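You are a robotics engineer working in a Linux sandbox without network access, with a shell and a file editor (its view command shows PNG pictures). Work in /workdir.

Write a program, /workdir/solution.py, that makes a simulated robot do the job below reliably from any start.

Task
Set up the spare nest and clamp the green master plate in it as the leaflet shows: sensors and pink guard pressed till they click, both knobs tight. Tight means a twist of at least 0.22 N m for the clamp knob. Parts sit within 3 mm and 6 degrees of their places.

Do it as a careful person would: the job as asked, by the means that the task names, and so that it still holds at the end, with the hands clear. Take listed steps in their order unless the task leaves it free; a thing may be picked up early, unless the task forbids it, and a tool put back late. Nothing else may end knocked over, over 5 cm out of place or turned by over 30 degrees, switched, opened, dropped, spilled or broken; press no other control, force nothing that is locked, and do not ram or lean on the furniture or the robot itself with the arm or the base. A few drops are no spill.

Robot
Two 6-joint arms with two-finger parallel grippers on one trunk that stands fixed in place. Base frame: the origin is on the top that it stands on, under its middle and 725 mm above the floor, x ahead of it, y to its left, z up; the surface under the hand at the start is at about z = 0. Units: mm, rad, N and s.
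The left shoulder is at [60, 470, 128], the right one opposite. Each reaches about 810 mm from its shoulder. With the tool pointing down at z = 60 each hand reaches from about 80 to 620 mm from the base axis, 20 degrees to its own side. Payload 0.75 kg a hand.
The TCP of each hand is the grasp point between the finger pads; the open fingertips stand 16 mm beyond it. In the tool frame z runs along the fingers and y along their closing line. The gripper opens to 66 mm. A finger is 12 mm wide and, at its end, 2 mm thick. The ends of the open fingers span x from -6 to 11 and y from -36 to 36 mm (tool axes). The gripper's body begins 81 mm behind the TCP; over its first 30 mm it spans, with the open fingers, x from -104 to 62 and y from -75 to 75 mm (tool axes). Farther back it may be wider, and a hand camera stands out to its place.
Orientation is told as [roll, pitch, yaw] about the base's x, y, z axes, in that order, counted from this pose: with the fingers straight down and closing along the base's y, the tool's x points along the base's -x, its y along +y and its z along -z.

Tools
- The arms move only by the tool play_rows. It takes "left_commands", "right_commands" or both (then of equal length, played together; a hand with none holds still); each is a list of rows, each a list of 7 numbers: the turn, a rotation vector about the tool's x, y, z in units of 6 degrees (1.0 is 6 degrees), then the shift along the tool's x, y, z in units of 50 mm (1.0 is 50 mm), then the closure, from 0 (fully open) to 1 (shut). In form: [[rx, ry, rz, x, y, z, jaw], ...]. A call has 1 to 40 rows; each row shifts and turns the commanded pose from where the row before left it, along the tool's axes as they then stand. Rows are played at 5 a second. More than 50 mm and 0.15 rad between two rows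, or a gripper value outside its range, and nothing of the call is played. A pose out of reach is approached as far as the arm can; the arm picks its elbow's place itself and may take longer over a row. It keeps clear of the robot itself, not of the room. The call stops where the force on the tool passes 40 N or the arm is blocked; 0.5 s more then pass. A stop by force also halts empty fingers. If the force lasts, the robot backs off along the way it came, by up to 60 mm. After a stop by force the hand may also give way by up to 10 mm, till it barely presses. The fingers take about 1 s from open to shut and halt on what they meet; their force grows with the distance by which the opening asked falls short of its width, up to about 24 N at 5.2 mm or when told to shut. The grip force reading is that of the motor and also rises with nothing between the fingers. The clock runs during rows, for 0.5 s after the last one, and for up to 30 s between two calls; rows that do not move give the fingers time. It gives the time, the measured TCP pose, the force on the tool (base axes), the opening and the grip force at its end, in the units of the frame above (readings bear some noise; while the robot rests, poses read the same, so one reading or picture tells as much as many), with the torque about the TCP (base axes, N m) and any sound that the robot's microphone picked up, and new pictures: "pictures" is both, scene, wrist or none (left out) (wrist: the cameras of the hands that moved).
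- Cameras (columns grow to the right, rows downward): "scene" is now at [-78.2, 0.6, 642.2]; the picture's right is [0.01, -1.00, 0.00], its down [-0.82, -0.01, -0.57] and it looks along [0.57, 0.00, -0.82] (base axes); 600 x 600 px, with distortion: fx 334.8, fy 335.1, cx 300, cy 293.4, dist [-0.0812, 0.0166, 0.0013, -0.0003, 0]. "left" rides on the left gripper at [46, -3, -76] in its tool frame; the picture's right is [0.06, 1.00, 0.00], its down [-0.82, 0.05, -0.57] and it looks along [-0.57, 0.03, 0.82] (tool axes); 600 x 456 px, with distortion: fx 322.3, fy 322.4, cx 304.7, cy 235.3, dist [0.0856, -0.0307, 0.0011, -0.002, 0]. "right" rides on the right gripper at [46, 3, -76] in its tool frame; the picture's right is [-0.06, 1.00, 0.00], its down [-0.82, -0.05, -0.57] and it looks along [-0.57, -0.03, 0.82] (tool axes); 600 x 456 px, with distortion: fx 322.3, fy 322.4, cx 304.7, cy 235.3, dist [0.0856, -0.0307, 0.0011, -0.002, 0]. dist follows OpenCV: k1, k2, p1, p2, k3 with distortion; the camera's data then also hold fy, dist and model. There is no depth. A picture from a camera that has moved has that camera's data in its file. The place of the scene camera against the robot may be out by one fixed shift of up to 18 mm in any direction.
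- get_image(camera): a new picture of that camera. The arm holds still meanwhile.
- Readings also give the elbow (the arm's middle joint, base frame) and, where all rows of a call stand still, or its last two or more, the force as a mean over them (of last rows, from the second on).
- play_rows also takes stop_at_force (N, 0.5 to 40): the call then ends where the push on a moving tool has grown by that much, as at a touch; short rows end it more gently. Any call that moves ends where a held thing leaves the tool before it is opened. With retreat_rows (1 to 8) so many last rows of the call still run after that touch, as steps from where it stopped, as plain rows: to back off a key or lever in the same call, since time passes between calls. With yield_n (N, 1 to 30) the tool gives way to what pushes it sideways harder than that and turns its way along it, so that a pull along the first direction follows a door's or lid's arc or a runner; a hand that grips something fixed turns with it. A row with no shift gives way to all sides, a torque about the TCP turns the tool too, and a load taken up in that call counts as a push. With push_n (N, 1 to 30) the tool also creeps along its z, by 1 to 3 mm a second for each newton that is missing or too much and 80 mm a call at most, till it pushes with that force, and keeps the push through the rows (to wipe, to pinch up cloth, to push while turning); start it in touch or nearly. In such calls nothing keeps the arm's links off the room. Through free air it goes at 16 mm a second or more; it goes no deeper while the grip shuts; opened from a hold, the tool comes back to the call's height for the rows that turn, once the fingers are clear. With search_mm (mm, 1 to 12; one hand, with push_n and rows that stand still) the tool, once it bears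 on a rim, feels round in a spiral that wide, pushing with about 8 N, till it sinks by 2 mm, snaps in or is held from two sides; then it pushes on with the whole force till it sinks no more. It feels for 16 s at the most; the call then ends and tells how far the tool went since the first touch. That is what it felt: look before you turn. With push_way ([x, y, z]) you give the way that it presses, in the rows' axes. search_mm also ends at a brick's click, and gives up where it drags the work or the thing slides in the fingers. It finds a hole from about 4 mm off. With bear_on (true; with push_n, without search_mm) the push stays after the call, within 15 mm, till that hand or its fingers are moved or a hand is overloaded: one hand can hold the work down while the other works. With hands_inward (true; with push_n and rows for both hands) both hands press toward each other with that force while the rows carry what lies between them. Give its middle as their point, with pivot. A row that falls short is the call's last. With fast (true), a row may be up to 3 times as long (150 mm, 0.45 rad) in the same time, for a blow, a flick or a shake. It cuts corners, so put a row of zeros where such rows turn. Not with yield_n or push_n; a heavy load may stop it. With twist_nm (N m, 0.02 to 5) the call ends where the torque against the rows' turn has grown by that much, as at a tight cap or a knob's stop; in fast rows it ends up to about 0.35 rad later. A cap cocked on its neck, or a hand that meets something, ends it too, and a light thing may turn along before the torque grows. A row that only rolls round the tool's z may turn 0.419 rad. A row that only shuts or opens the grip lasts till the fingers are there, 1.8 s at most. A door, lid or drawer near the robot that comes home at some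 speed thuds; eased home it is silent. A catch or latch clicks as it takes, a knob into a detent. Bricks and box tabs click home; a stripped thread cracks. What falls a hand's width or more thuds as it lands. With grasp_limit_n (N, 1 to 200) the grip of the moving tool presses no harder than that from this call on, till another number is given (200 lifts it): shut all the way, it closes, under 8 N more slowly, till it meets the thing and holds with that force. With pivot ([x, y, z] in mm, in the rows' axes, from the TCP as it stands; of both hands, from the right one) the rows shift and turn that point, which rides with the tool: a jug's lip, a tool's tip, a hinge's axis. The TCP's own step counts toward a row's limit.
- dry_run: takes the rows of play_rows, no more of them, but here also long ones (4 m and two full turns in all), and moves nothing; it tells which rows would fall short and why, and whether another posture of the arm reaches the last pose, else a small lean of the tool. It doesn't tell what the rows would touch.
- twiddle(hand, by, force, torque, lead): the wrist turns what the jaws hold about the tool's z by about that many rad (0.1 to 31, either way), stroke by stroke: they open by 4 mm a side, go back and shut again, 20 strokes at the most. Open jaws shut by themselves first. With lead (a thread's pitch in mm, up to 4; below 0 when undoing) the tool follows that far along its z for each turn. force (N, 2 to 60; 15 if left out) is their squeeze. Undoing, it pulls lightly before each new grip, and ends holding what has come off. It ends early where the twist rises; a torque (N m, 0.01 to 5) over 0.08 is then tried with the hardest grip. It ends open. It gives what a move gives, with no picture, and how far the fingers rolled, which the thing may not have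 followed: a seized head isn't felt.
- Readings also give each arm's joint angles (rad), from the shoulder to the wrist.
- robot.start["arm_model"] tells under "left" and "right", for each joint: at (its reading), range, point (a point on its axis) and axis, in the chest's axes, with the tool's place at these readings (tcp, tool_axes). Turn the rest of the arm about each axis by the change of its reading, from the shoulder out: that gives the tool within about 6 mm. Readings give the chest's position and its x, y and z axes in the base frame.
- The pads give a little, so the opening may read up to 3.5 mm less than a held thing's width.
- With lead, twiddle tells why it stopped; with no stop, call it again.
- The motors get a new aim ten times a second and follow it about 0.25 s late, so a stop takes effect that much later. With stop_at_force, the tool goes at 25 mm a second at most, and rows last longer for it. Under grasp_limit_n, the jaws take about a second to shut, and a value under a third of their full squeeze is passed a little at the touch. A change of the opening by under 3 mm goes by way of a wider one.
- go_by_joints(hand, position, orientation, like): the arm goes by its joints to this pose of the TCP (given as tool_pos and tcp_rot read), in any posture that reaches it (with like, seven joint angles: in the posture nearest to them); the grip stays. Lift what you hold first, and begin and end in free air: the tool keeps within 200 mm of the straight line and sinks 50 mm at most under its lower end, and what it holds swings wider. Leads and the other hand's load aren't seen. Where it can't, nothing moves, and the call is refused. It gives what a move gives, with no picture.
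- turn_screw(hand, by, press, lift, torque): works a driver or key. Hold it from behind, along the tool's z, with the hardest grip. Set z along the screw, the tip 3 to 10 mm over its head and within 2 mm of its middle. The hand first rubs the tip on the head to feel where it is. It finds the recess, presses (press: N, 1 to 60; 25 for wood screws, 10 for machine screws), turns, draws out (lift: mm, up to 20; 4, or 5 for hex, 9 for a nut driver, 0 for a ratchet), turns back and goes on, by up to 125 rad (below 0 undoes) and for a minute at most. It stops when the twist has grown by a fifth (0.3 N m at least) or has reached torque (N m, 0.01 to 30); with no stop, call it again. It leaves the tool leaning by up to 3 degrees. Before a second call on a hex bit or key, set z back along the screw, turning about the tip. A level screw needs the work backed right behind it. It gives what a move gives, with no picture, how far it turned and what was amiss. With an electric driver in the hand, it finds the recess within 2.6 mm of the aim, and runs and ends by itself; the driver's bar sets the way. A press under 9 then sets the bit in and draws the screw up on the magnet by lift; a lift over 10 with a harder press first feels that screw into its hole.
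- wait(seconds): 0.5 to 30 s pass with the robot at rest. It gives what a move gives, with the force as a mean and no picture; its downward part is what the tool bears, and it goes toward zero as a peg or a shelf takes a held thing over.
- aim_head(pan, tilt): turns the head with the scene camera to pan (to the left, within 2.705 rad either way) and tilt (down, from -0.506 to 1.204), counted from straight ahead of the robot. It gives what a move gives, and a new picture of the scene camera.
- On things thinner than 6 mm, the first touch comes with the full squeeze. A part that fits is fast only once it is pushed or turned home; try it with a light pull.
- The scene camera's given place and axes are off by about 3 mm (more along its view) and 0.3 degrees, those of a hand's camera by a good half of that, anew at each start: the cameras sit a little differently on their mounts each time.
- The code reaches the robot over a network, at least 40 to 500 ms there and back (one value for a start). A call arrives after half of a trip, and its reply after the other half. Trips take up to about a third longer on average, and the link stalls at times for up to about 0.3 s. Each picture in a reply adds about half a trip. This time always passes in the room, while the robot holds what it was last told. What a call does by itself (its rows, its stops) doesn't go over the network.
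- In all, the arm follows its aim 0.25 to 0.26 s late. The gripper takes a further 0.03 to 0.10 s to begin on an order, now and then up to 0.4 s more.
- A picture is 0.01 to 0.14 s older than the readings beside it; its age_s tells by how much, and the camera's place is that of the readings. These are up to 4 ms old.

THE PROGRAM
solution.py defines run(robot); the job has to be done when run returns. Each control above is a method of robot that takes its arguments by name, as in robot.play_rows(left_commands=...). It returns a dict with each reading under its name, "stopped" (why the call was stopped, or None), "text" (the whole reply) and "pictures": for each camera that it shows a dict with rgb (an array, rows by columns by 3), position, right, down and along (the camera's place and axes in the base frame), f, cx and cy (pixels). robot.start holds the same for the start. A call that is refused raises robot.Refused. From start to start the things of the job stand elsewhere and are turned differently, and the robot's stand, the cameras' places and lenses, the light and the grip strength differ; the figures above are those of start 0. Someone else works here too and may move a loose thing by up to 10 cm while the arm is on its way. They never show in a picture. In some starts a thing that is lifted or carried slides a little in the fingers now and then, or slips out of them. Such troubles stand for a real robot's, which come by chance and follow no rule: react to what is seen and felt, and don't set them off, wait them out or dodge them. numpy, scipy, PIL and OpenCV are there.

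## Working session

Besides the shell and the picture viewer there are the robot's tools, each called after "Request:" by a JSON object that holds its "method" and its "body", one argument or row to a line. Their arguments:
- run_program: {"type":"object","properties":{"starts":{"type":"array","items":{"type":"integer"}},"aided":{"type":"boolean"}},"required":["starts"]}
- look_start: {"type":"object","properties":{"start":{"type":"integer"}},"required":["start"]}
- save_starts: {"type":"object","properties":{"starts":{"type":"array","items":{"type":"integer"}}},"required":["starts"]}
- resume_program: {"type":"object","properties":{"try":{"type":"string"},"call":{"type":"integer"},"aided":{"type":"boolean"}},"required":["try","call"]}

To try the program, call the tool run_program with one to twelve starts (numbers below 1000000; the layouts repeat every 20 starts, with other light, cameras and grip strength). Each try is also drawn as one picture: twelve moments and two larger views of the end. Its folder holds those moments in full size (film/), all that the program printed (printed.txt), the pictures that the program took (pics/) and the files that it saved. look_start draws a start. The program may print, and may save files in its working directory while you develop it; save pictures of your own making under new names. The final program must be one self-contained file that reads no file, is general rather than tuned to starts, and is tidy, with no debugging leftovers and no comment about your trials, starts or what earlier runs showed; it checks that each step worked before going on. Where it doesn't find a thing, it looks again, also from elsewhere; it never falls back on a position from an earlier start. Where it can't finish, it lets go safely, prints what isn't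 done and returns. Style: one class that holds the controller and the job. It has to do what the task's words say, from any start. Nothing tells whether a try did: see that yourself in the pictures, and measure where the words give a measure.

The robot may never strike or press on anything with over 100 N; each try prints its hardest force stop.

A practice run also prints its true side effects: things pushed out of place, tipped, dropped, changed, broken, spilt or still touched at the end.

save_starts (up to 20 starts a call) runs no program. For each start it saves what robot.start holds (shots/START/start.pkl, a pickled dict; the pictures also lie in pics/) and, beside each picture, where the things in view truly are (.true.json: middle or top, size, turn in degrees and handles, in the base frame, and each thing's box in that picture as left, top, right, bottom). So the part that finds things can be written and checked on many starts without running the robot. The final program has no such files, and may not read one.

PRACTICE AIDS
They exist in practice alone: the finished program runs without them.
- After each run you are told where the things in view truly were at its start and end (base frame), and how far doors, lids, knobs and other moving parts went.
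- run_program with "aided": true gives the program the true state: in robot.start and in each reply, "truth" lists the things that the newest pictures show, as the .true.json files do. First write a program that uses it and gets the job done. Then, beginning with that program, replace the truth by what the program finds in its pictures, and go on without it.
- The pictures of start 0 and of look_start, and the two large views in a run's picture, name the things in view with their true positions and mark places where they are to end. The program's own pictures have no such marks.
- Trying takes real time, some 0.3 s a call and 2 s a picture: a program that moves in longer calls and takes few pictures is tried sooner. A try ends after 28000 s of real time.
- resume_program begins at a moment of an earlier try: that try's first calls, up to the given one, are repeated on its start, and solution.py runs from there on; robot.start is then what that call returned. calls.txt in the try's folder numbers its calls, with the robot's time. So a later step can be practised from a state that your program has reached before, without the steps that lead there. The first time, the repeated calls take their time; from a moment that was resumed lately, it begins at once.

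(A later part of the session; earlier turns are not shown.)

```bash
cd /workdir && cat src/m_job.py
```

```text
class NestJob:
    """Drives both arms through the leaflet's steps."""

    def __init__(self, robot):
        self.robot = robot
        self.clicks = 0
        self.arms = {hand: self.new_arm(hand) for hand in HANDS}
        self.take_readings(robot.start)
        for arm in self.arms.values():
            arm.aim = at_ease(arm.q)
        self.nest = self.scene_pose = self.bench = self.last_seen = None
        self.furniture, self.parts, self.steps, self.mishaps = [], [], [], []
        self.hand, self.not_found, self.sill = HANDS[0], set(), np.inf
        self.dice = np.random.default_rng(0)

    def new_arm(self, hand):
        start = self.robot.start
        shoulder = np.add(start["chest position"], start["arm_model"][hand]["point"][1])
        mount = inverse(tool_reading(start, hand)) @ camera_pose(start["pictures"][hand])
        return SimpleNamespace(shoulder=shoulder, mount=mount, errors=np.zeros(18), sightings=[], tint=None, jaw=0.0, held=None)

    # ------------------------------------------------------------------------ readings

    def take_readings(self, reply):
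        for hand, arm in self.arms.items():
            arm.q = joints_for(arm.shoulder, tool_reading(reply, hand))
            arm.opening = reply[hand + "_grip_width"]
        self.has_time = reply["time_s"] < TIME_LIMIT
        self.listen(reply)

    def listen(self, reply):
        self.clicks += any(sound in str(reply.get("heard")) for sound in ("snap", "click"))

    def tool(self, hand, q=None):
        """Where the tool truly is at these joint readings (by default the present ones)."""
        arm = self.arms[hand]
        return true_tool(arm.shoulder, arm.errors, arm.q if q is None else q)

    def joints(self, hand, tool):
        """The joint readings at which the tool is truly at this pose."""
        arm = self.arms[hand]
        q = joints_for(arm.shoulder + arm.errors[9:12], tool)
        return q - joint_errors(arm.errors, q)

    def reaches(self, hand, tool, margin=0.0):
        q = self.joints(hand, tool)
        return bool(((q > JOINT_LOW + margin) & (q < JOINT_HIGH - margin)).all())

    def look(self, hand):
        arm = self.arms[hand]
        tool, reply = self.tool(hand), self.robot.get_image(camera=hand)
        self.listen(reply)
        view = view_of(reply["pictures"][hand], tool @ nudged(arm.mount, arm.errors[12:]))
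        mask_fingers(view, tool, arm.opening)
        return view

    def things(self, *but):
        """All that stands in the room, as far as it is known."""
        standing = [part for part in self.parts if not any(part is arm.held for arm in self.arms.values())]
        return [thing for thing in self.furniture + standing if not any(thing is other for other in but)]

    # ------------------------------------------------------------------------ moving

    def play(self, hand, aims, rest=1, **options):
        """Commands these joint aims, one a row, and then holds still for some rows."""
        arm, self.hand = self.arms[hand], hand
        rows, pose = [], arm_frames(arm.shoulder, arm.aim)[2]
        for aim in aims:
            target = arm_frames(arm.shoulder, aim)[2]
            step = difference(target, pose)
            count = int(max(np.linalg.norm(step[:3]) / 48, np.linalg.norm(step[3:]) / 0.145)) + 1
            for _ in range(count):
                turning, shifting = (step[3:] / count) @ pose[:3, :3], (step[:3] / count) @ pose[:3, :3]
                rows.append([*map(float, turning / np.radians(6)), *map(float, shifting / 50), arm.jaw])
                pose = nudged(pose, step / count)
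            arm.aim = aim
        rows += [[0.0] * 6 + [arm.jaw]] * rest
        for first in range(0, len(rows), 40):
            reply = self.robot.play_rows(**{hand + "_commands": rows[first:first + 40]}, **options)
            self.take_readings(reply)
            if reply["stopped"]:
                arm.aim = at_ease(arm.q)
                break
        return reply

    def leading(self, hand, route):
        """Aims that lead each joint through the route by as much as its friction holds it back."""
        arm = self.arms[hand]
        aims, reached, lead = [], arm.q, arm.aim - arm.q
        for target in route:
            backwards, forwards = dead_band(target)
            moves = np.abs(target - reached) > SMALLEST_MOVE
            lead = np.where(moves, np.where(target > reached, forwards, backwards), np.clip(lead, backwards, forwards))
            reached = np.where(moves, target, reached)
            aims.append(target + lead)
        return aims

    def follow(self, hand, route, exact=False, in_touch=False):
        """Moves along these joint readings.

        The robot's solver stops up to a millimetre short of a row. In an exact move a slight
        rocking of the wrist keeps it working.
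        """
        arm = self.arms[hand]
        aims = np.array(self.leading(hand, [*route, route[-1]]))
        if exact:
            aims[-2::-2, 5] += 0.028
        reply = self.play(hand, aims, rest=0)
        if reply["stopped"]:
            raise RuntimeError(f"the {hand} arm was stopped: {reply['stopped']}")
        if arm.held and arm.opening < 3:
            raise RuntimeError(f"the {arm.held.kind} has slipped out of the fingers")
        if not in_touch:
            arm.aim = arm.q + np.clip(arm.aim - arm.q, *dead_band(arm.q))
        return reply

    def paced(self, hand, corners, pace):
        """Joint readings along a polyline, pace mm a row at most, easing in and out."""
        dense = np.concatenate([np.linspace(a, b, 8, endpoint=False) for a, b in zip(corners, corners[1:])] + [corners[-1:]])
        tools = [self.tool(hand, q) for q in dense]
        steps = np.array([difference(b, a) for a, b in zip(tools, tools[1:])])
        lengths = np.maximum(np.linalg.norm(steps[:, :3], axis=1), 300 * np.linalg.norm(steps[:, 3:], axis=1))
        along = np.r_[0, np.cumsum(lengths + 1e-9)]
        count = int(along[-1] / pace) + 3
        speeds = np.minimum(np.minimum(np.arange(count), np.arange(count)[::-1]) + 0.5, 2.5)
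        return np.array([np.interp(np.cumsum(speeds) / speeds.sum() * along[-1], along, joint) for joint in dense.T]).T

    def straight(self, hand, goal):
        """Joint readings along the straight line from the tool to the goal."""
        start = self.tool(hand)
        step = difference(goal, start)
        shares = np.linspace(0, 1, int(np.linalg.norm(step[:3]) / 12) + 2)[1:]
        return [self.arms[hand].q] + [np.clip(self.joints(hand, nudged(start, share * step)), JOINT_LOW - 0.12, JOINT_HIGH + 0.06)
                                      for share in shares]

    def glide(self, hand, goal, pace=14):
        self.follow(hand, self.paced(hand, self.straight(hand, goal), pace), exact=True)

    def raised(self, hand, q, lift):
        """The joint readings with the tool higher, and drawn in as far as the sill and the reach demand."""
        tool = shift(z=lift) @ self.tool(hand, q)
        while sill_gap(self.sill, tool[None])[0] < lift / 2:
            tool = shift(x=-10) @ tool
        wrist = tool[:3, 3] - HAND_LENGTH * tool[:3, 2] - self.arms[hand].shoulder
        excess = max(np.hypot(*wrist[:2]) - np.sqrt(max(588 ** 2 - wrist[2] ** 2, 0)), 0)
        return np.clip(self.joints(hand, shift(*-excess * unit(wrist[:2])) @ tool), JOINT_LOW, JOINT_HIGH) if lift else q

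    def swept(self, hand, start, end):
        """The tool's poses on the way between two sets of joint readings."""
        return np.array([self.tool(hand, q) for q in np.linspace(start, end, int(np.abs(end - start).max() / 0.035) + 2)])

    def travel(self, hand, goal, pace=38):
        """Goes to the goal by the lowest route that keeps well clear of everything."""
        arm = self.arms[hand]
        ends = arm.q, np.clip(self.joints(hand, goal), JOINT_LOW - 0.1, JOINT_HIGH + 0.05)
        points = np.r_[finger_points(arm.opening), BODY_POINTS]
        if arm.held:
            points = np.r_[points, carry(arm.grip, surface_points(arm.held.shape))]
        relief = relief_of(self.things())
        wide, options = np.maximum(relief.wide, np.float32(CLUTTER_HEIGHT - 10)), []
        for lifts in sorted(product((0, 25, 50, 90, 160), repeat=2), key=sum):
            route = [ends[0], *(self.raised(hand, q, lift) for q, lift in zip(ends, lifts)), ends[1]]
            rising, crossing, sinking = (self.swept(hand, *leg) for leg in zip(route, route[1:]))
            gaps = [(headroom(wide, crossing, points), 15, 1), (headroom(relief.near, crossing, points), 8, 5),
                    (headroom(relief.core, np.r_[rising, sinking], points), -3, 5),
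                    (sill_gap(self.sill, np.r_[rising, crossing, sinking]), 10, 10)]
            risk = sum(weight * np.clip(margin - gap, 0, 25).sum() for gap, margin, weight in gaps)
            options.append((risk + 0.05 * sum(lifts), route))
            if risk == 0:
                break
        self.note('risk', hand, min(options, key=lambda option: option[0]), relief, points)
        self.follow(hand, self.paced(hand, min(options, key=lambda option: option[0])[1], pace))

    def miss(self, hand, goal, point, q=None):
        """The step that a point (in tool axes) still lacks to its place at the tool's goal."""
        return difference(goal @ shift(*point), self.tool(hand, q) @ shift(*point))

    def closing_in(self, hand, goal, point, used=(0, 1, 3, 4, 5), start=None):
        """The joint readings that bring the point to its goal by the used joints alone."""
        q, used = np.array(self.arms[hand].q if start is None else start), list(used)
        weights = np.array([1, 1, 1 in used, 15, 15, 100])
        for _ in range(2):
            error = self.miss(hand, goal, point, q)
            slopes = np.array([error - self.miss(hand, goal, point, q + 1e-3 * np.eye(6)[joint]) for joint in used]).T / 1e-3
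            q[used] += np.linalg.lstsq(slopes * weights[:, None], error * weights, rcond=None)[0]
        return q

    def settle(self, hand, goal, point, tolerance=0.5, height_tolerance=2.5):
        """Brings a point over its goal. The elbow, which sticks and slips the most, is kept still."""
        for _ in range(3):
            error = self.miss(hand, goal, point)
            off_height = abs(error[2]) > height_tolerance
            if not off_height and np.hypot(*error[:2]) < tolerance and abs(error[5]) < 0.012:
                break
            target = self.closing_in(hand, goal, point, [0, 3, 4, 5] + [1] * int(off_height))
            self.follow(hand, np.linspace(self.arms[hand].q, target, 3 + int(abs(error[2]) / 4))[1:], exact=True)

    def approach(self, hand, goal, point, height, tolerance=0.5):
        """Brings the point straight over its goal, with the elbow already bent as the goal needs it."""
        start = self.closing_in(hand, shift(z=height + 6) @ goal, point, start=self.joints(hand, goal))
        self.glide(hand, self.tool(hand, start))
        self.settle(hand, shift(z=height) @ goal, point, tolerance, height / 2)

    def sink(self, hand, goal, point, stir=0.0, turns=2.5):
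        """Lowers the point slowly to its goal; if something stops it, the soft arm bears on that.

        With stir, the point circles in a spiral that wide over the last millimetres, to find a hole.
        """
        drop, end = -self.miss(hand, goal, point)[2], self.closing_in(hand, goal, point)
        wrist = 0, 3, 4, 5
        probes = [(goal, wrist), (shift(x=1) @ goal, wrist), (shift(y=1) @ goal, wrist), (shift(z=1) @ goal, (1, *wrist))]
        base, *ways = (self.closing_in(hand, probe, point, used, end) for probe, used in probes)
        last = min(drop, STIR_DEPTH) * bool(stir)
        steps = [(0, 0, height) for height in np.linspace(drop, last, 3 + int(abs(drop - last) / 2.5))[1:]]
        for share in np.linspace(0, 1, int(8 * turns) + 1)[1:] if stir else ():
            radius, angle = stir * (0.25 + 0.75 * share), 2 * np.pi * turns * share
            steps.append((radius * np.cos(angle), radius * np.sin(angle), last * (1 - share)))
        route = end + np.array(steps + [(0, 0, 0)] * bool(stir)) @ (np.array(ways) - base)
        return self.follow(hand, route, exact=True, in_touch=True)

    def set_opening(self, hand, opening, aims=(), **options):
        self.arms[hand].jaw = float(np.clip(1 - opening / FULL_OPENING, 0, 1))
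        return self.play(hand, aims, **options)

    def park(self, hand):
        shoulder = self.arms[hand].shoulder
        goal = reaching(shoulder, shoulder + [250, 0, 190], lean=0.1)
        if np.abs(self.joints(hand, goal) - self.arms[hand].q).max() > 0.15:
            self.travel(hand, goal)

    # ------------------------------------------------------------------------ calibration

    def find_nest(self):
        """Finds the nest and the leaflet in the scene picture, and levels that camera on the nest."""
        picture = self.robot.get_image(camera="scene")["pictures"]["scene"]
        view = view_of(picture, camera_pose(picture))
        pose = shift(400, 0, 0)
        edges = outline(view, NEST, pose)
        pose = best_poses(view, edges, poses_around(pose, pose[:3, 3], span(88, 8), span(144, 8), 0, 0, 0, span(0.3, 0.06)), 3)[0]
        pose = best_poses(view, edges, poses_around(pose, pose[:3, 3], span(10, 2), span(6, 2), span(16, 8), 0, 0, span(0.04, 0.02)), 1.2)[0]
        fit = fit_shape([view], NEST, pose @ shift(z=-pose[2, 3]), [30, 30, 12, 0.006, 0.006, 0.1], pose[:3, 3], start=pose, reaches=(3, 2, 1.5, 1.5))
        if fit.share < 0.35:
            raise RuntimeError("the scene camera did not find the nest")
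        self.note('large', view, fit)
        level = shift(*fit.pose[:2, 3]) @ turn(z=heading(fit.pose))
        self.scene_pose = level @ inverse(fit.pose) @ view.pose
        self.nest = thing_of("nest", NEST, level)
        leaflet = best_fit([seen_from(view, self.scene_pose)], LEAFLET_SIDES, level, [0.5, 60, 0.5] + [1e-3] * 3,
                           level[:3, 3], (), (0, span(90, 1.5), 0, 0, 0, 0), reaches=(2, 1.5))
        self.note('large', view, leaflet)
        self.furniture = [self.nest, thing_of("leaflet", LEAFLET, leaflet.pose if leaflet.share > 0.45 else level)]
        self.steps = [[SimpleNamespace(kind=kind, pose=level @ pose, part=None) for kind, pose in step] for step in leaflet_steps()]

    def centre_camera(self, hand, views):
        """Finds the hand camera's seat from where it sees the open fingers."""
        arm = self.arms[hand]
        views = [seen_from(view, arm.mount, free=np.ones_like(view.free)) for view in views]
        fit = best_fit(views, fingertips_shape(arm.opening), np.eye(4), [2, 2, 2] + [1e-4] * 3, np.zeros(3), (),
                       (span(5, 0.5), span(4, 0.5), span(6, 1), 0, 0, 0), count=8)
        self.note('fingers', hand, fit)
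        if fit.share > 0.6:
            arm.mount = inverse(fit.pose) @ arm.mount

    def sight_nest(self, hand, view, doubt):
        """Measures the hand camera's pose on the nest; doubt is the angle by which it may be out."""
        eye, things = view.pose[:3, 3], self.things(self.nest)
        edges = outline(view, NEST, self.nest.pose, things)
        turns = [span(doubt, doubt / 7)] * 3
        starts = best_poses(view, edges, poses_around(self.nest.pose, self.tool(hand)[:3, 3], 0, 0, 0, *turns), 1 + 22 * doubt, 4)
        reaches = [reach for reach in (16, 10, 6) if reach < 3 + 100 * doubt] + [4, 3, 2, 1.5]
        fit = max((fit_shape([view], NEST, self.nest.pose, [30] * 3 + [0.15] * 3, eye, things, start, reaches) for start in starts),
                  key=lambda trial: trial.count)
        self.note('sight', hand, view, fit)
        if fit.share > 0.55 and fit.count > 80:
            arm = self.arms[hand]
            arm.sightings.append((arm.q, self.nest.pose @ inverse(fit.pose) @ view.pose))
            self.fit_errors(arm)

    @staticmethod
    def fit_errors(arm):
        to_tool = inverse(arm.mount)

        def misses(scaled):
            errors = scaled * ERROR_SPREAD
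            seat = nudged(arm.mount, errors[12:]) @ to_tool
            steps = [difference(true_tool(arm.shoulder, errors, q) @ seat, camera @ to_tool) for q, camera in arm.sightings]
            return np.r_[np.ravel(steps / np.array([0.6] * 3 + [0.003] * 3)), scaled]

        arm.errors = least_squares(misses, arm.errors / ERROR_SPREAD, loss="soft_l1", f_scale=2.5).x * ERROR_SPREAD

    def calibrate(self, hand):
        arm = self.arms[hand]
        toward = unit((self.nest.pose[:3, 3] - arm.shoulder) * [1, 1, 0])
        inward = np.sign(arm.shoulder[1])
        views = []
        for back, aside, height, lean, roll in CALIBRATION_VIEWS:
            point = self.nest.pose[:3, 3] - back * toward + aside * inward * np.cross(UP, toward) + height * UP
            goal = reaching(arm.shoulder, point, lean, roll * inward)
            if self.reaches(hand, goal):
                self.travel(hand, goal)
                views.append(self.look(hand))
                self.sight_nest(hand, views[-1], (0.15, 0.06, 0.03)[min(len(arm.sightings), 2)])
        if len(arm.sightings) < 3:
            raise RuntimeError(f"the {hand} camera did not recognise the nest")
        self.centre_camera(hand, views)
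        self.fit_errors(arm)
        arm.tint = np.median(np.concatenate([bench_tint(view, self.nest) for view in views]), 0)
        self.park(hand)

    def note(self, *args):
        pass
```

```bash
cd /workdir && cat src/n_handle.py
```

```text
    # ------------------------------------------------------------------------ planning

    def strain(self, hand, tools):
        """How awkward each tool pose is for the arm; infinite where it cannot work."""
        shoulder = self.arms[hand].shoulder + self.arms[hand].errors[9:12]
        q, above = joints_for(shoulder, tools), joints_for(shoulder - APPROACH * UP, tools)
        reached = ((np.minimum(q, above) > JOINT_LOW) & (np.maximum(q, above) < JOINT_HIGH)).all(-1)
        at_back = reached & (tools[:, 0, 3] > self.sill - 250)
        reached[at_back] = sill_gap(self.sill, shift(z=APPROACH) @ tools[at_back]) > 12
        lean = np.arccos(np.clip(-tools[:, 2, 2], -1, 1))
        cost = (2.5 * lean ** 2 + 8 * tools[:, 2, 1] ** 2 + 4 * np.maximum(1.0 - q[:, 2], 0) ** 2
                + 0.03 * q[:, 5] ** 2 + 0.3 * q[:, 3] ** 2)
        for mishap in (tool for which, tool in self.mishaps if which == hand):
            apart = np.linalg.norm(tools[:, :3, 3] - mishap[:3, 3], axis=1) / 120
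            turned_by = np.linalg.norm(tools[:, :3, :3] - mishap[:3, :3], axis=(1, 2)) / 0.6
            cost += 0.7 * np.exp(-apart ** 2 - turned_by ** 2)
        return np.where(reached, cost, np.inf)

    @staticmethod
    def crowding(relief, tools, widths):
        """A cost for things near the gripper at each pose; infinite where it would hit one."""
        room = headroom(relief.near, tools, BODY_POINTS)
        cost = np.clip(1 - room / 25, 0, 1)
        cost[room < 5] = np.where(headroom(relief.close, tools[room < 5], BODY_POINTS) > 4, TIGHT_COST, np.inf)
        for width in set(widths):
            chosen = np.flatnonzero((widths == width) & np.isfinite(cost))
            open_fingers = finger_points(min(width + FINGER_PLAY, FULL_OPENING))
            touching = headroom(relief.close, tools[chosen], np.r_[open_fingers, finger_points(width + 4)]) < -0.6
            cost[chosen] += (np.where(touching, np.inf, 0) + 0.6 * (headroom(relief.near, tools[chosen], open_fingers) < -0.6)
                             + 0.4 * (headroom(relief.wide, tools[chosen], BODY_POINTS) < 12))
        return cost

    def grasp_costs(self, kind, poses, skews, relief):
        """The cost of each grasp at each pose, by (pose, symmetry, grasp, hand).

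        At a skew, the wide open fingers swivel a narrow part into line as they shut.
        """
        poses = np.array([swivelled(kind, pose, skew) for pose, skew in zip(poses, skews)])
        tools = (poses[:, None] @ kind.symmetries)[:, :, None] @ np.array([grasp.tool for grasp in kind.grasps])
        chosen = np.nonzero((tools[..., 2, 2] < -np.cos(1.1)) & (np.abs(tools[..., 2, 1]) < 0.3))
        costs = np.full((*tools.shape[:3], len(HANDS)), np.inf)
        strains = np.stack([self.strain(hand, tools[chosen]) for hand in HANDS], -1)
        reached = np.isfinite(strains).any(1)
        chosen = tuple(index[reached] for index in chosen)
        widths, own_costs = np.array([(grasp.width, grasp.cost) for grasp in kind.grasps])[chosen[2]].T
        skews = np.abs(skews)[chosen[0]]
        own_costs = own_costs / 2 + np.where(skews > 0, np.where(widths < 25, SKEW_COST + 2 * skews, np.inf), 0)
        widths[skews > 0] = FULL_OPENING - FINGER_PLAY
        costs[chosen] = strains[reached] + (self.crowding(relief, tools[chosen], widths) + own_costs)[:, None]
        return costs

    def free_spots(self, relief):
        """Roomy spots on the bench: between the arms, and in front of each."""
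        room = RELIEF_CELL * cv2.distanceTransform((relief.close <= 0).astype(np.uint8), cv2.DIST_L2, 3)
        spots = []
        for low, high in (((110, -90), (240, 90)), ((200, -480), (440, -140)), ((110, -330), (260, -90)), ((110, 90), (260, 300))):
            grid = np.stack(np.meshgrid(*(np.arange(a, b + 1, 10.0) for a, b in zip(low, high))), -1).reshape(-1, 2)
            free = np.minimum(sample(room, (grid - RELIEF_CORNER) / RELIEF_CELL),
                              distance(PLATE_SPACE, carry(inverse(self.nest.pose), np.c_[grid, np.ones(len(grid))])))
            best = np.argmax(np.minimum(free, 110) - 0.1 * np.linalg.norm(grid - grid.mean(0), axis=1))
            spots.append((grid[best], free[best]))
        return spots

    def plan(self, part, seats=(), but=()):
        """The first leg of the easiest way to get the part to the first seat, or with no seats out of the way.

        The way may lead through rests on the bench and through the other seats, to change hands or grips.
        """
        kind, relief = KINDS[part.kind], relief_of(self.things(part, *but))
        places = [(part.pose, np.inf)] + [(seat.pose, REGRASP_COST * (seat is not seats[0])) for seat in seats]
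        for spot, free in self.free_spots(relief) if part.kind != "plate" else ():
            for rest, cost in kind.rests:
                radius = np.linalg.norm(carry(rest, kind.shape.hull)[:, :2], axis=1).max()
                yaws = [0] if kind.is_round and abs(rest[2, 2]) > 0.9 else np.arange(12) * np.pi / (12 if kind.spins == 2 else 6)
                if free > radius + 12 and (seats or np.linalg.norm(spot - part.pose[:2, 3]) > 90):
                    places += [(shift(*spot) @ turn(z=yaw) @ rest, REGRASP_COST + cost) for yaw in yaws]
        poses, fees = (np.array(column) for column in zip(*places))
        index = np.arange(len(poses))
        is_seat, is_end = (index > 0) & (index <= len(seats)), index == 1 if seats else index > 0
        skews = span(0.6 * (not kind.is_round and part.kind != "plate"), 0.3)
        costs = self.grasp_costs(kind, poses, np.zeros(len(poses)), relief)
        firsts = self.grasp_costs(kind, [part.pose] * len(skews), skews, relief)
        taking = np.r_[[firsts.min((0, 1))], costs[1:].min(1)].reshape(len(poses), -1)
        leaning = np.repeat([grasp.tool[2, 2] ** 2 < np.cos(kind.seat_lean) ** 2 for grasp in kind.grasps], len(HANDS))
        setting = np.where(is_seat[:, None], np.where(leaning, np.inf, 2 * taking), taking)
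        to_go = np.where(is_end, 0.0, np.inf)
        for _ in range(4):
            onward = setting + (fees + to_go)[:, None]
            to_go = np.where(is_end, 0.0, (taking + onward.min(0)).min(1))
        choice = np.argmin(taking[0] + onward.min(0))
        place, (grasp, hand) = np.argmin(onward[:, choice]), divmod(choice, len(HANDS))
        skew, symmetry = divmod(np.argmin(firsts[:, :, grasp, hand]), len(kind.symmetries))
        return SimpleNamespace(cost=to_go[0], first_cost=taking[0, choice] if np.isfinite(to_go[0]) else np.inf,
                               part=part, hand=HANDS[hand], grasp=kind.grasps[grasp], skew=skews[skew],
                               start=part.pose @ kind.symmetries[symmetry],
                               goal=poses[place] @ kind.symmetries[np.argmin(costs[place, :, grasp, hand])],
                               seats=seats, seat=seats[place - 1] if is_seat[place] else None, is_last=is_end[place])

    # ------------------------------------------------------------------------ measuring

    def around(self, point, *but):
        """The things that could hide something at this point."""
        held = [SimpleNamespace(shape=arm.held.shape, pose=self.tool(hand) @ arm.grip) for hand, arm in self.arms.items() if arm.held]
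        near = [thing for thing in self.things(*but) if distance(thing.shape, carry(inverse(thing.pose), point)) < 120]
        return held + near

    def measure(self, view, part, reach):
        """Refits a standing part that lies within reach of where it is thought to be."""
        kind = KINDS[part.kind]
        middle = carry(part.pose, kind.middle)
        upright_and_round = kind.is_round and abs(part.pose[2, 2]) > 0.99
        shifts, turns = span(reach, max(reach / 12, 0.7)), 0 if upright_and_round else span(0.02 * reach, 0.05)
        fit = best_fit([view], part.shape, part.pose, part.spread, middle, self.around(middle, part), (shifts, shifts, 0, 0, 0, turns))
        self.note('measure', view, part, fit)
        return fit

    def measure_held(self, hand, view):
        """Refits the held part, which can slide and pitch between the pads; tells whether it was recognised."""
        arm = self.arms[hand]
        in_tool = seen_from(view, inverse(self.tool(hand)) @ view.pose)
        spread = np.array([1.0, 0.2, 1.0, 0.004, 0.03, 0.004])
        searches = [(span(6, 1), 0, span(8, 1), 0, span(0.3, 0.03), 0), (span(12, 1.5), 0, span(15, 1.5), 0, span(0.9, 0.05), 0)]
        if arm.held.kind == "plate":
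            spread = np.array([1.0, 0.5, 1.0, 0.03, 0.03, 0.05])
            searches = [(0, 0, span(3, 1), span(limit, limit / 6), span(limit, limit / 6), span(limit, limit / 8)) for limit in (0.13, 0.4)]
        for ranges, least in zip(searches, (0.42, 0.5)):
            fit = best_fit([in_tool], arm.held.shape, arm.grip, spread, PADS, (), ranges)
            if np.abs(fit.step / spread).max() > 2:
                fit = fit_shape([in_tool], arm.held.shape, fit.pose, spread, PADS)
            self.note('held', in_tool, arm.held, fit)
            if fit.share > least and fit.count > 15:
                arm.grip = fit.pose
                return True
        return False

    def seen_seat(self, view, seat):
        """How this view's measure of the nest or, for the guard, of the plate moves the seat."""
        bearer = next(part for part in self.parts if part.kind == "plate") if seat.kind == "guard" else self.nest
        point, shifts = seat.pose[:3, 3], span(4, 1)
        fit = best_fit([view], bearer.shape, bearer.pose, [1.5] * 3 + [0.004] * 3, point, self.around(point, bearer),
                       (shifts, shifts, shifts, 0, 0, 0), count=2)
        self.note('nest', view, bearer, fit)
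        trusted = fit.share > 0.55 and fit.count > 30 and np.linalg.norm(fit.step[:3]) < 1.5 + fit.count / 25
        return fit.pose @ inverse(bearer.pose) if trusted else np.eye(4)

    # ------------------------------------------------------------------------ handling

    def find_again(self, plan):
        """Looks at the part from just above the planned grasp, and gives it as it lies now."""
        kind, view = KINDS[plan.part.kind], self.look(plan.hand)
        fit = self.measure(view, plan.part, 15)
        if fit.share > (0.58 if np.linalg.norm(fit.step[:3]) < 3 else 0.72) * kind.clarity and fit.count > 28:
            plan.part.pose, plan.part.range, plan.part.quality = fit.pose, 0.0, max(plan.part.quality, fit.share)
        elif kind.name == "plate":
            self.forget(plan.part)
        else:
            plan.part.range = np.inf
        self.observe(plan.hand, view)
        plan.part.range = 200.0
        for part in self.loose_parts(kind.name):
            poses = part.pose @ kind.symmetries
            gaps = [np.linalg.norm(carry(pose, kind.shape.hull) - carry(plan.start, kind.shape.hull), axis=1).max() for pose in poses]
            if min(gaps) < (45 if kind.name == "plate" else 20):
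                part.pose = poses[np.argmin(gaps)]
                return part
        raise RuntimeError(f"the {kind.name} no longer lies as it did")

    def take(self, plan):
        hand, arm = plan.hand, self.arms[plan.hand]
        self.park(OTHER[hand])
        self.last_seen, arm.jaw = plan.start[:3, 3], 0.0
        kind, opening = KINDS[plan.part.kind], FULL_OPENING if plan.skew else min(plan.grasp.width + FINGER_PLAY, FULL_OPENING)
        self.travel(hand, shift(z=APPROACH) @ swivelled(kind, plan.start, plan.skew) @ plan.grasp.tool)
        part = self.find_again(plan)
        goal = swivelled(kind, part.pose, plan.skew) @ plan.grasp.tool
        if headroom(relief_of(self.things(part)).core, goal[None], finger_points(opening))[0] < -3:
            raise RuntimeError(f"something is in the way of the {part.kind}")
        arm.jaw = 1 - opening / FULL_OPENING
        self.approach(hand, goal, PADS, 8, 1.5)
        self.sink(hand, goal, PADS)
        self.settle(hand, goal, PADS, 1.5, 1.6)
        self.note('pre', hand, self.miss(hand, goal, PADS))
        self.set_opening(hand, 0, rest=2)
        part.range = np.inf
        if not -5 < arm.opening - plan.grasp.width < 2.5 + 25 * abs(plan.skew):
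            raise RuntimeError(f"the fingers closed to {arm.opening:.0f} mm on the {part.kind}")
        slid = difference(inverse(self.tool(hand) @ shift(*PADS)) @ goal @ shift(*PADS), np.eye(4)) * [1, 0, 1, 0, 1, 0]
        arm.held, arm.grip = part, nudged(shift(*PADS), slid) @ inverse(plan.grasp.tool @ shift(*PADS))

    def lift(self, hand, height=APPROACH):
        self.glide(hand, shift(z=height) @ self.tool(hand), pace=20)

    def foot(self, hand):
        """The middle of the held part's lower end, in tool axes."""
        arm = self.arms[hand]
        ends = carry(arm.grip, [[0, 0, 0], 2 * KINDS[arm.held.kind].middle])
        return ends[np.argmin(carry(self.tool(hand), ends)[:, 2])]

    def release(self, hand, pose):
        """Lets go of the part, which is to stay at this pose."""
        arm = self.arms[hand]
        arm.held.pose, arm.held.spread, arm.held.range, arm.held = pose, RESTING, np.inf, None
        self.last_seen = pose[:3, 3]
        self.set_opening(hand, arm.opening + FINGER_PLAY, [at_ease(arm.q)], rest=4)
        self.lift(hand)

    def set_down(self, hand, goal):
        arm = self.arms[hand]
        self.travel(hand, shift(z=45) @ goal @ inverse(arm.grip))
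        self.measure_held(hand, self.look(hand))
        tool = goal @ inverse(arm.grip)
        tool[2, 3] -= min(carry(tool, finger_points(arm.opening + FINGER_PLAY))[:, 2].min(), 0)
        self.glide(hand, shift(z=9) @ tool)
        self.sink(hand, shift(z=-3) @ tool, carry(arm.grip, KINDS[arm.held.kind].middle))
        self.release(hand, goal)

    def get_rid_of(self, hand):
        """Sets the held part on the bench, as near to one of its rests as this grip can turn it."""
        arm = self.arms[hand]
        kind, relief = KINDS[arm.held.kind], relief_of(self.things())
        if kind.name == "plate":
            return self.set_down(hand, arm.held.pose)
        hull, options = carry(arm.grip, kind.shape.hull), []
        for spot, free in self.free_spots(relief):
            tools = np.array([reaching(arm.shoulder, [*spot, 0], bank, roll) @ turn(y=pitch)
                              for bank in (0, 0.3) for roll in span(2.7, 0.45) for pitch in span(1.0, 0.1)])
            tools[:, 2, 3] -= headroom(0 * relief.exact, tools, np.r_[hull, finger_points(arm.opening + FINGER_PLAY)])
            ups = (tools @ arm.grip)[:, 2, :3]
            tipping = np.min([np.arccos(np.clip(np.cos(np.arccos(ups[:, 2]) - np.arccos(rest[2, 2])) if kind.is_round else np.abs(ups @ rest[2, :3]), -1, 1))
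                              + 0.05 * cost for rest, cost in kind.rests], 0)
            costs = self.strain(hand, tools) + 8 * tipping + 0.1 * max(80 - free, 0) + 20 * (headroom(relief.near, tools, BODY_POINTS) < 5)
            options.append((costs.min(), tools[costs.argmin()] @ arm.grip))
        self.set_down(hand, min(options, key=lambda option: option[0])[1])

    # ------------------------------------------------------------------------ seating

    def insert(self, hand, seat, goal):
        """Feels the held part into its seat; goal is the seat's pose as this grip needs it."""
        arm, mouth, clicks, unseen = self.arms[hand], KINDS[seat.kind].mouth, self.clicks, 0
        inward = shift(*0.7 * unit((arm.shoulder - goal[:3, 3]) * [1, 1, 0]))
        self.travel(hand, shift(z=mouth + 36) @ goal @ inverse(arm.grip))
        for attempt in range(8):
            view = self.look(hand)
            unseen += not self.measure_held(hand, view)
            tool, foot = self.seen_seat(view, seat) @ goal @ inverse(arm.grip), self.foot(hand)
            if unseen > 2 or not self.reaches(hand, tool, -0.1):
                break
            aside = inward @ shift(*1.5 * (attempt > 1) * spokes(5)[2 * attempt % 5])
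            self.approach(hand, aside @ shift(z=mouth) @ tool, foot, 5, 0.6 if seat.kind == "knob" else 0.8)
            self.note('at', 'above', hand, tool, foot)
            if seat.kind == "knob":
                self.sink(hand, aside @ shift(z=mouth - 5) @ tool, foot)
                if self.start_thread(hand, tool, foot):
                    return
            else:
                self.sink(hand, aside @ shift(z=mouth - 6) @ tool, foot, stir=min(2 + 0.5 * attempt, 3.2))
                self.note('at', 'stirred', hand, tool, foot)
                if -self.miss(hand, tool, foot)[2] < mouth - 2.5 and self.drive_home(hand, tool, foot, clicks):
                    return
            self.lift(hand, mouth + 32 + self.miss(hand, tool, foot)[2])
        raise RuntimeError(f"the {seat.kind} did not go into its seat")

    def drive_home(self, hand, tool, foot, clicks):
        """Takes a part that has entered its seat all the way; the sensors and the guard have to click."""
        arm = self.arms[hand]
        if arm.held.kind not in CLICKING:
            return self.push_home(hand, tool, foot)
        self.sink(hand, shift(z=-3) @ tool, foot, stir=1.0, turns=1)
        for force in (12, 20, 28):
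            if self.clicks == clicks:
                self.play(hand, [], rest=8, push_n=force, push_way=(-self.tool(hand)[2, :3]).tolist())
                arm.aim = at_ease(arm.q)
                self.note('at', 'pressed %d' % (self.clicks - clicks), hand, tool, foot)
        return self.clicks > clicks

    def push_home(self, hand, tool, foot):
        """Lowers a part that has entered its seat as far as it goes; tells whether that is all the way."""
        stalls = 0
        while stalls < 2:
            height = -self.miss(hand, tool, foot)[2]
            if height > 30 and not stalls:
                self.sink(hand, shift(z=height - 16) @ tool, foot, stir=1.0, turns=1)
            else:
                self.sink(hand, shift(z=max(height - 14, -3)) @ tool, foot, stir=1.0 + stalls, turns=1 + stalls)
            self.note('at', 'pushed', hand, tool, foot)
            lower = -self.miss(hand, tool, foot)[2]
            if lower < 2.0:
                return True
            stalls += lower > height - 5
        return False

    def roll(self, hand, angle, opening=0.0, pace=0.41, **options):
        """Sets the fingers and rolls the wrist to this angle; gives the reason of a stop, or an empty text."""
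        arm = self.arms[hand]
        jaw, count = float(1 - opening / FULL_OPENING), int(abs(angle - arm.aim[5]) / pace) + 1
        rows = [[0, 0, float((angle - arm.aim[5]) / count / np.radians(6)), 0, 0, 0, jaw]] * count
        reply = self.robot.play_rows(**{hand + "_commands": [[0.0] * 6 + [jaw]] * (jaw != arm.jaw) + rows}, **options)
        self.take_readings(reply)
        arm.jaw, arm.aim = jaw, at_ease(arm.q) if reply["stopped"] else np.r_[arm.aim[:5], angle]
        return reply["stopped"] or ""

    def start_thread(self, hand, tool, foot):
        """Turns the knob that bears on its stud; tells whether it then resists the turn or a light pull."""
        arm = self.arms[hand]
        if self.roll(hand, ROLL_LIMIT, twist_nm=KNOB_TWIST):
            return True
        self.note('at', 'started', hand, tool, foot)
        before = self.tool(hand)
        self.follow(hand, np.linspace(arm.q, self.joints(hand, shift(z=11) @ before), 4)[1:], in_touch=True)
        self.play(hand, [], rest=2)
        self.note('at', 'pulled', hand, tool, foot)
        return self.tool(hand)[2, 3] - before[2, 3] < 6

    def tighten(self, hand, seat):
        """Screws the started knob down, stroke by stroke, till the twist stops a fast stroke and then a slow one."""
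        arm = self.arms[hand]
        knob, arm.held, is_down = arm.held, None, False
        knob.pose = seat.pose
        self.play(hand, [at_ease(arm.q)])
        for _ in range(16):
            self.roll(hand, 0.0 if is_down else -ROLL_LIMIT, opening=48)
            centred = shift(*seat.pose[:3, 3] + KNOB_GRIP * UP) @ turn(z=heading(self.tool(hand) @ TOOL_DOWN)) @ TOOL_DOWN
            if np.linalg.norm(self.miss(hand, centred, (0, 0, 0))[:3] * [1, 1, 0.5]) > 3:
                self.glide(hand, centred)
            start = arm.q[5]
            angle, pace = (0.6, 0.025) if is_down else (ROLL_LIMIT, 0.41)
            is_tight = "torque" in self.roll(hand, angle, pace=pace, twist_nm=KNOB_TWIST)
            self.note('stroke', hand, seat, start, is_tight)
            if arm.opening < 20:
                break
            if is_down and is_tight:
                arm.held = knob
                return
            is_down = is_tight
        raise RuntimeError("the knob did not get tight")

    def sits(self, view, part, seat):
        """Whether the view shows the part in its seat."""
        kind, expected = KINDS[part.kind], self.seen_seat(view, seat) @ part.pose
        middle, tilts = carry(expected, kind.middle), 0.004 if kind.name == "plate" else 0.03
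        fit = best_fit([view], part.shape, expected, [1, 1, 2, tilts, tilts, 0.02], middle, self.around(middle, part),
                       (span(2, 1), span(2, 1), span(4, 1), 0, 0, 0))
        self.note('sits', view, part, fit)
        return (fit.share > 0.55 * kind.clarity and fit.count > 15 and np.linalg.norm(fit.step[:2]) < 2.8
                and abs(fit.step[2]) < 3.0 and np.linalg.norm(fit.step[3:5]) < 0.06)

    def move(self, plan):
        """Carries out one leg of a plan, and checks a part that has reached its own seat."""
        hand, seat = plan.hand, plan.seat
        self.note('plan', plan)
        self.take(plan)
        part = self.arms[hand].held
        is_on_stud = seat and seat.kind == "knob" and np.linalg.norm(part.pose[:3, 3] - seat.pose[:3, 3]) < 10
        if not is_on_stud:
            self.lift(hand)
            self.measure_held(hand, self.look(hand))
            if not seat:
                return self.set_down(hand, plan.goal)
            self.insert(hand, seat, plan.goal)
        if seat.kind == "knob":
            self.tighten(hand, seat)
        self.release(hand, plan.goal)
        for attempt in range(3):
            if attempt:
                self.look_over(plan.goal[:3, 3], 170, [hand], whim=1.0)
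            if self.sits(self.look(hand), part, seat) or seat.kind in CLICKING:
                seat.part = part if plan.is_last else None
                return
        part.spread, part.quality = LEANING, 0.6
        raise RuntimeError(f"the {seat.kind} does not sit in its seat")
```

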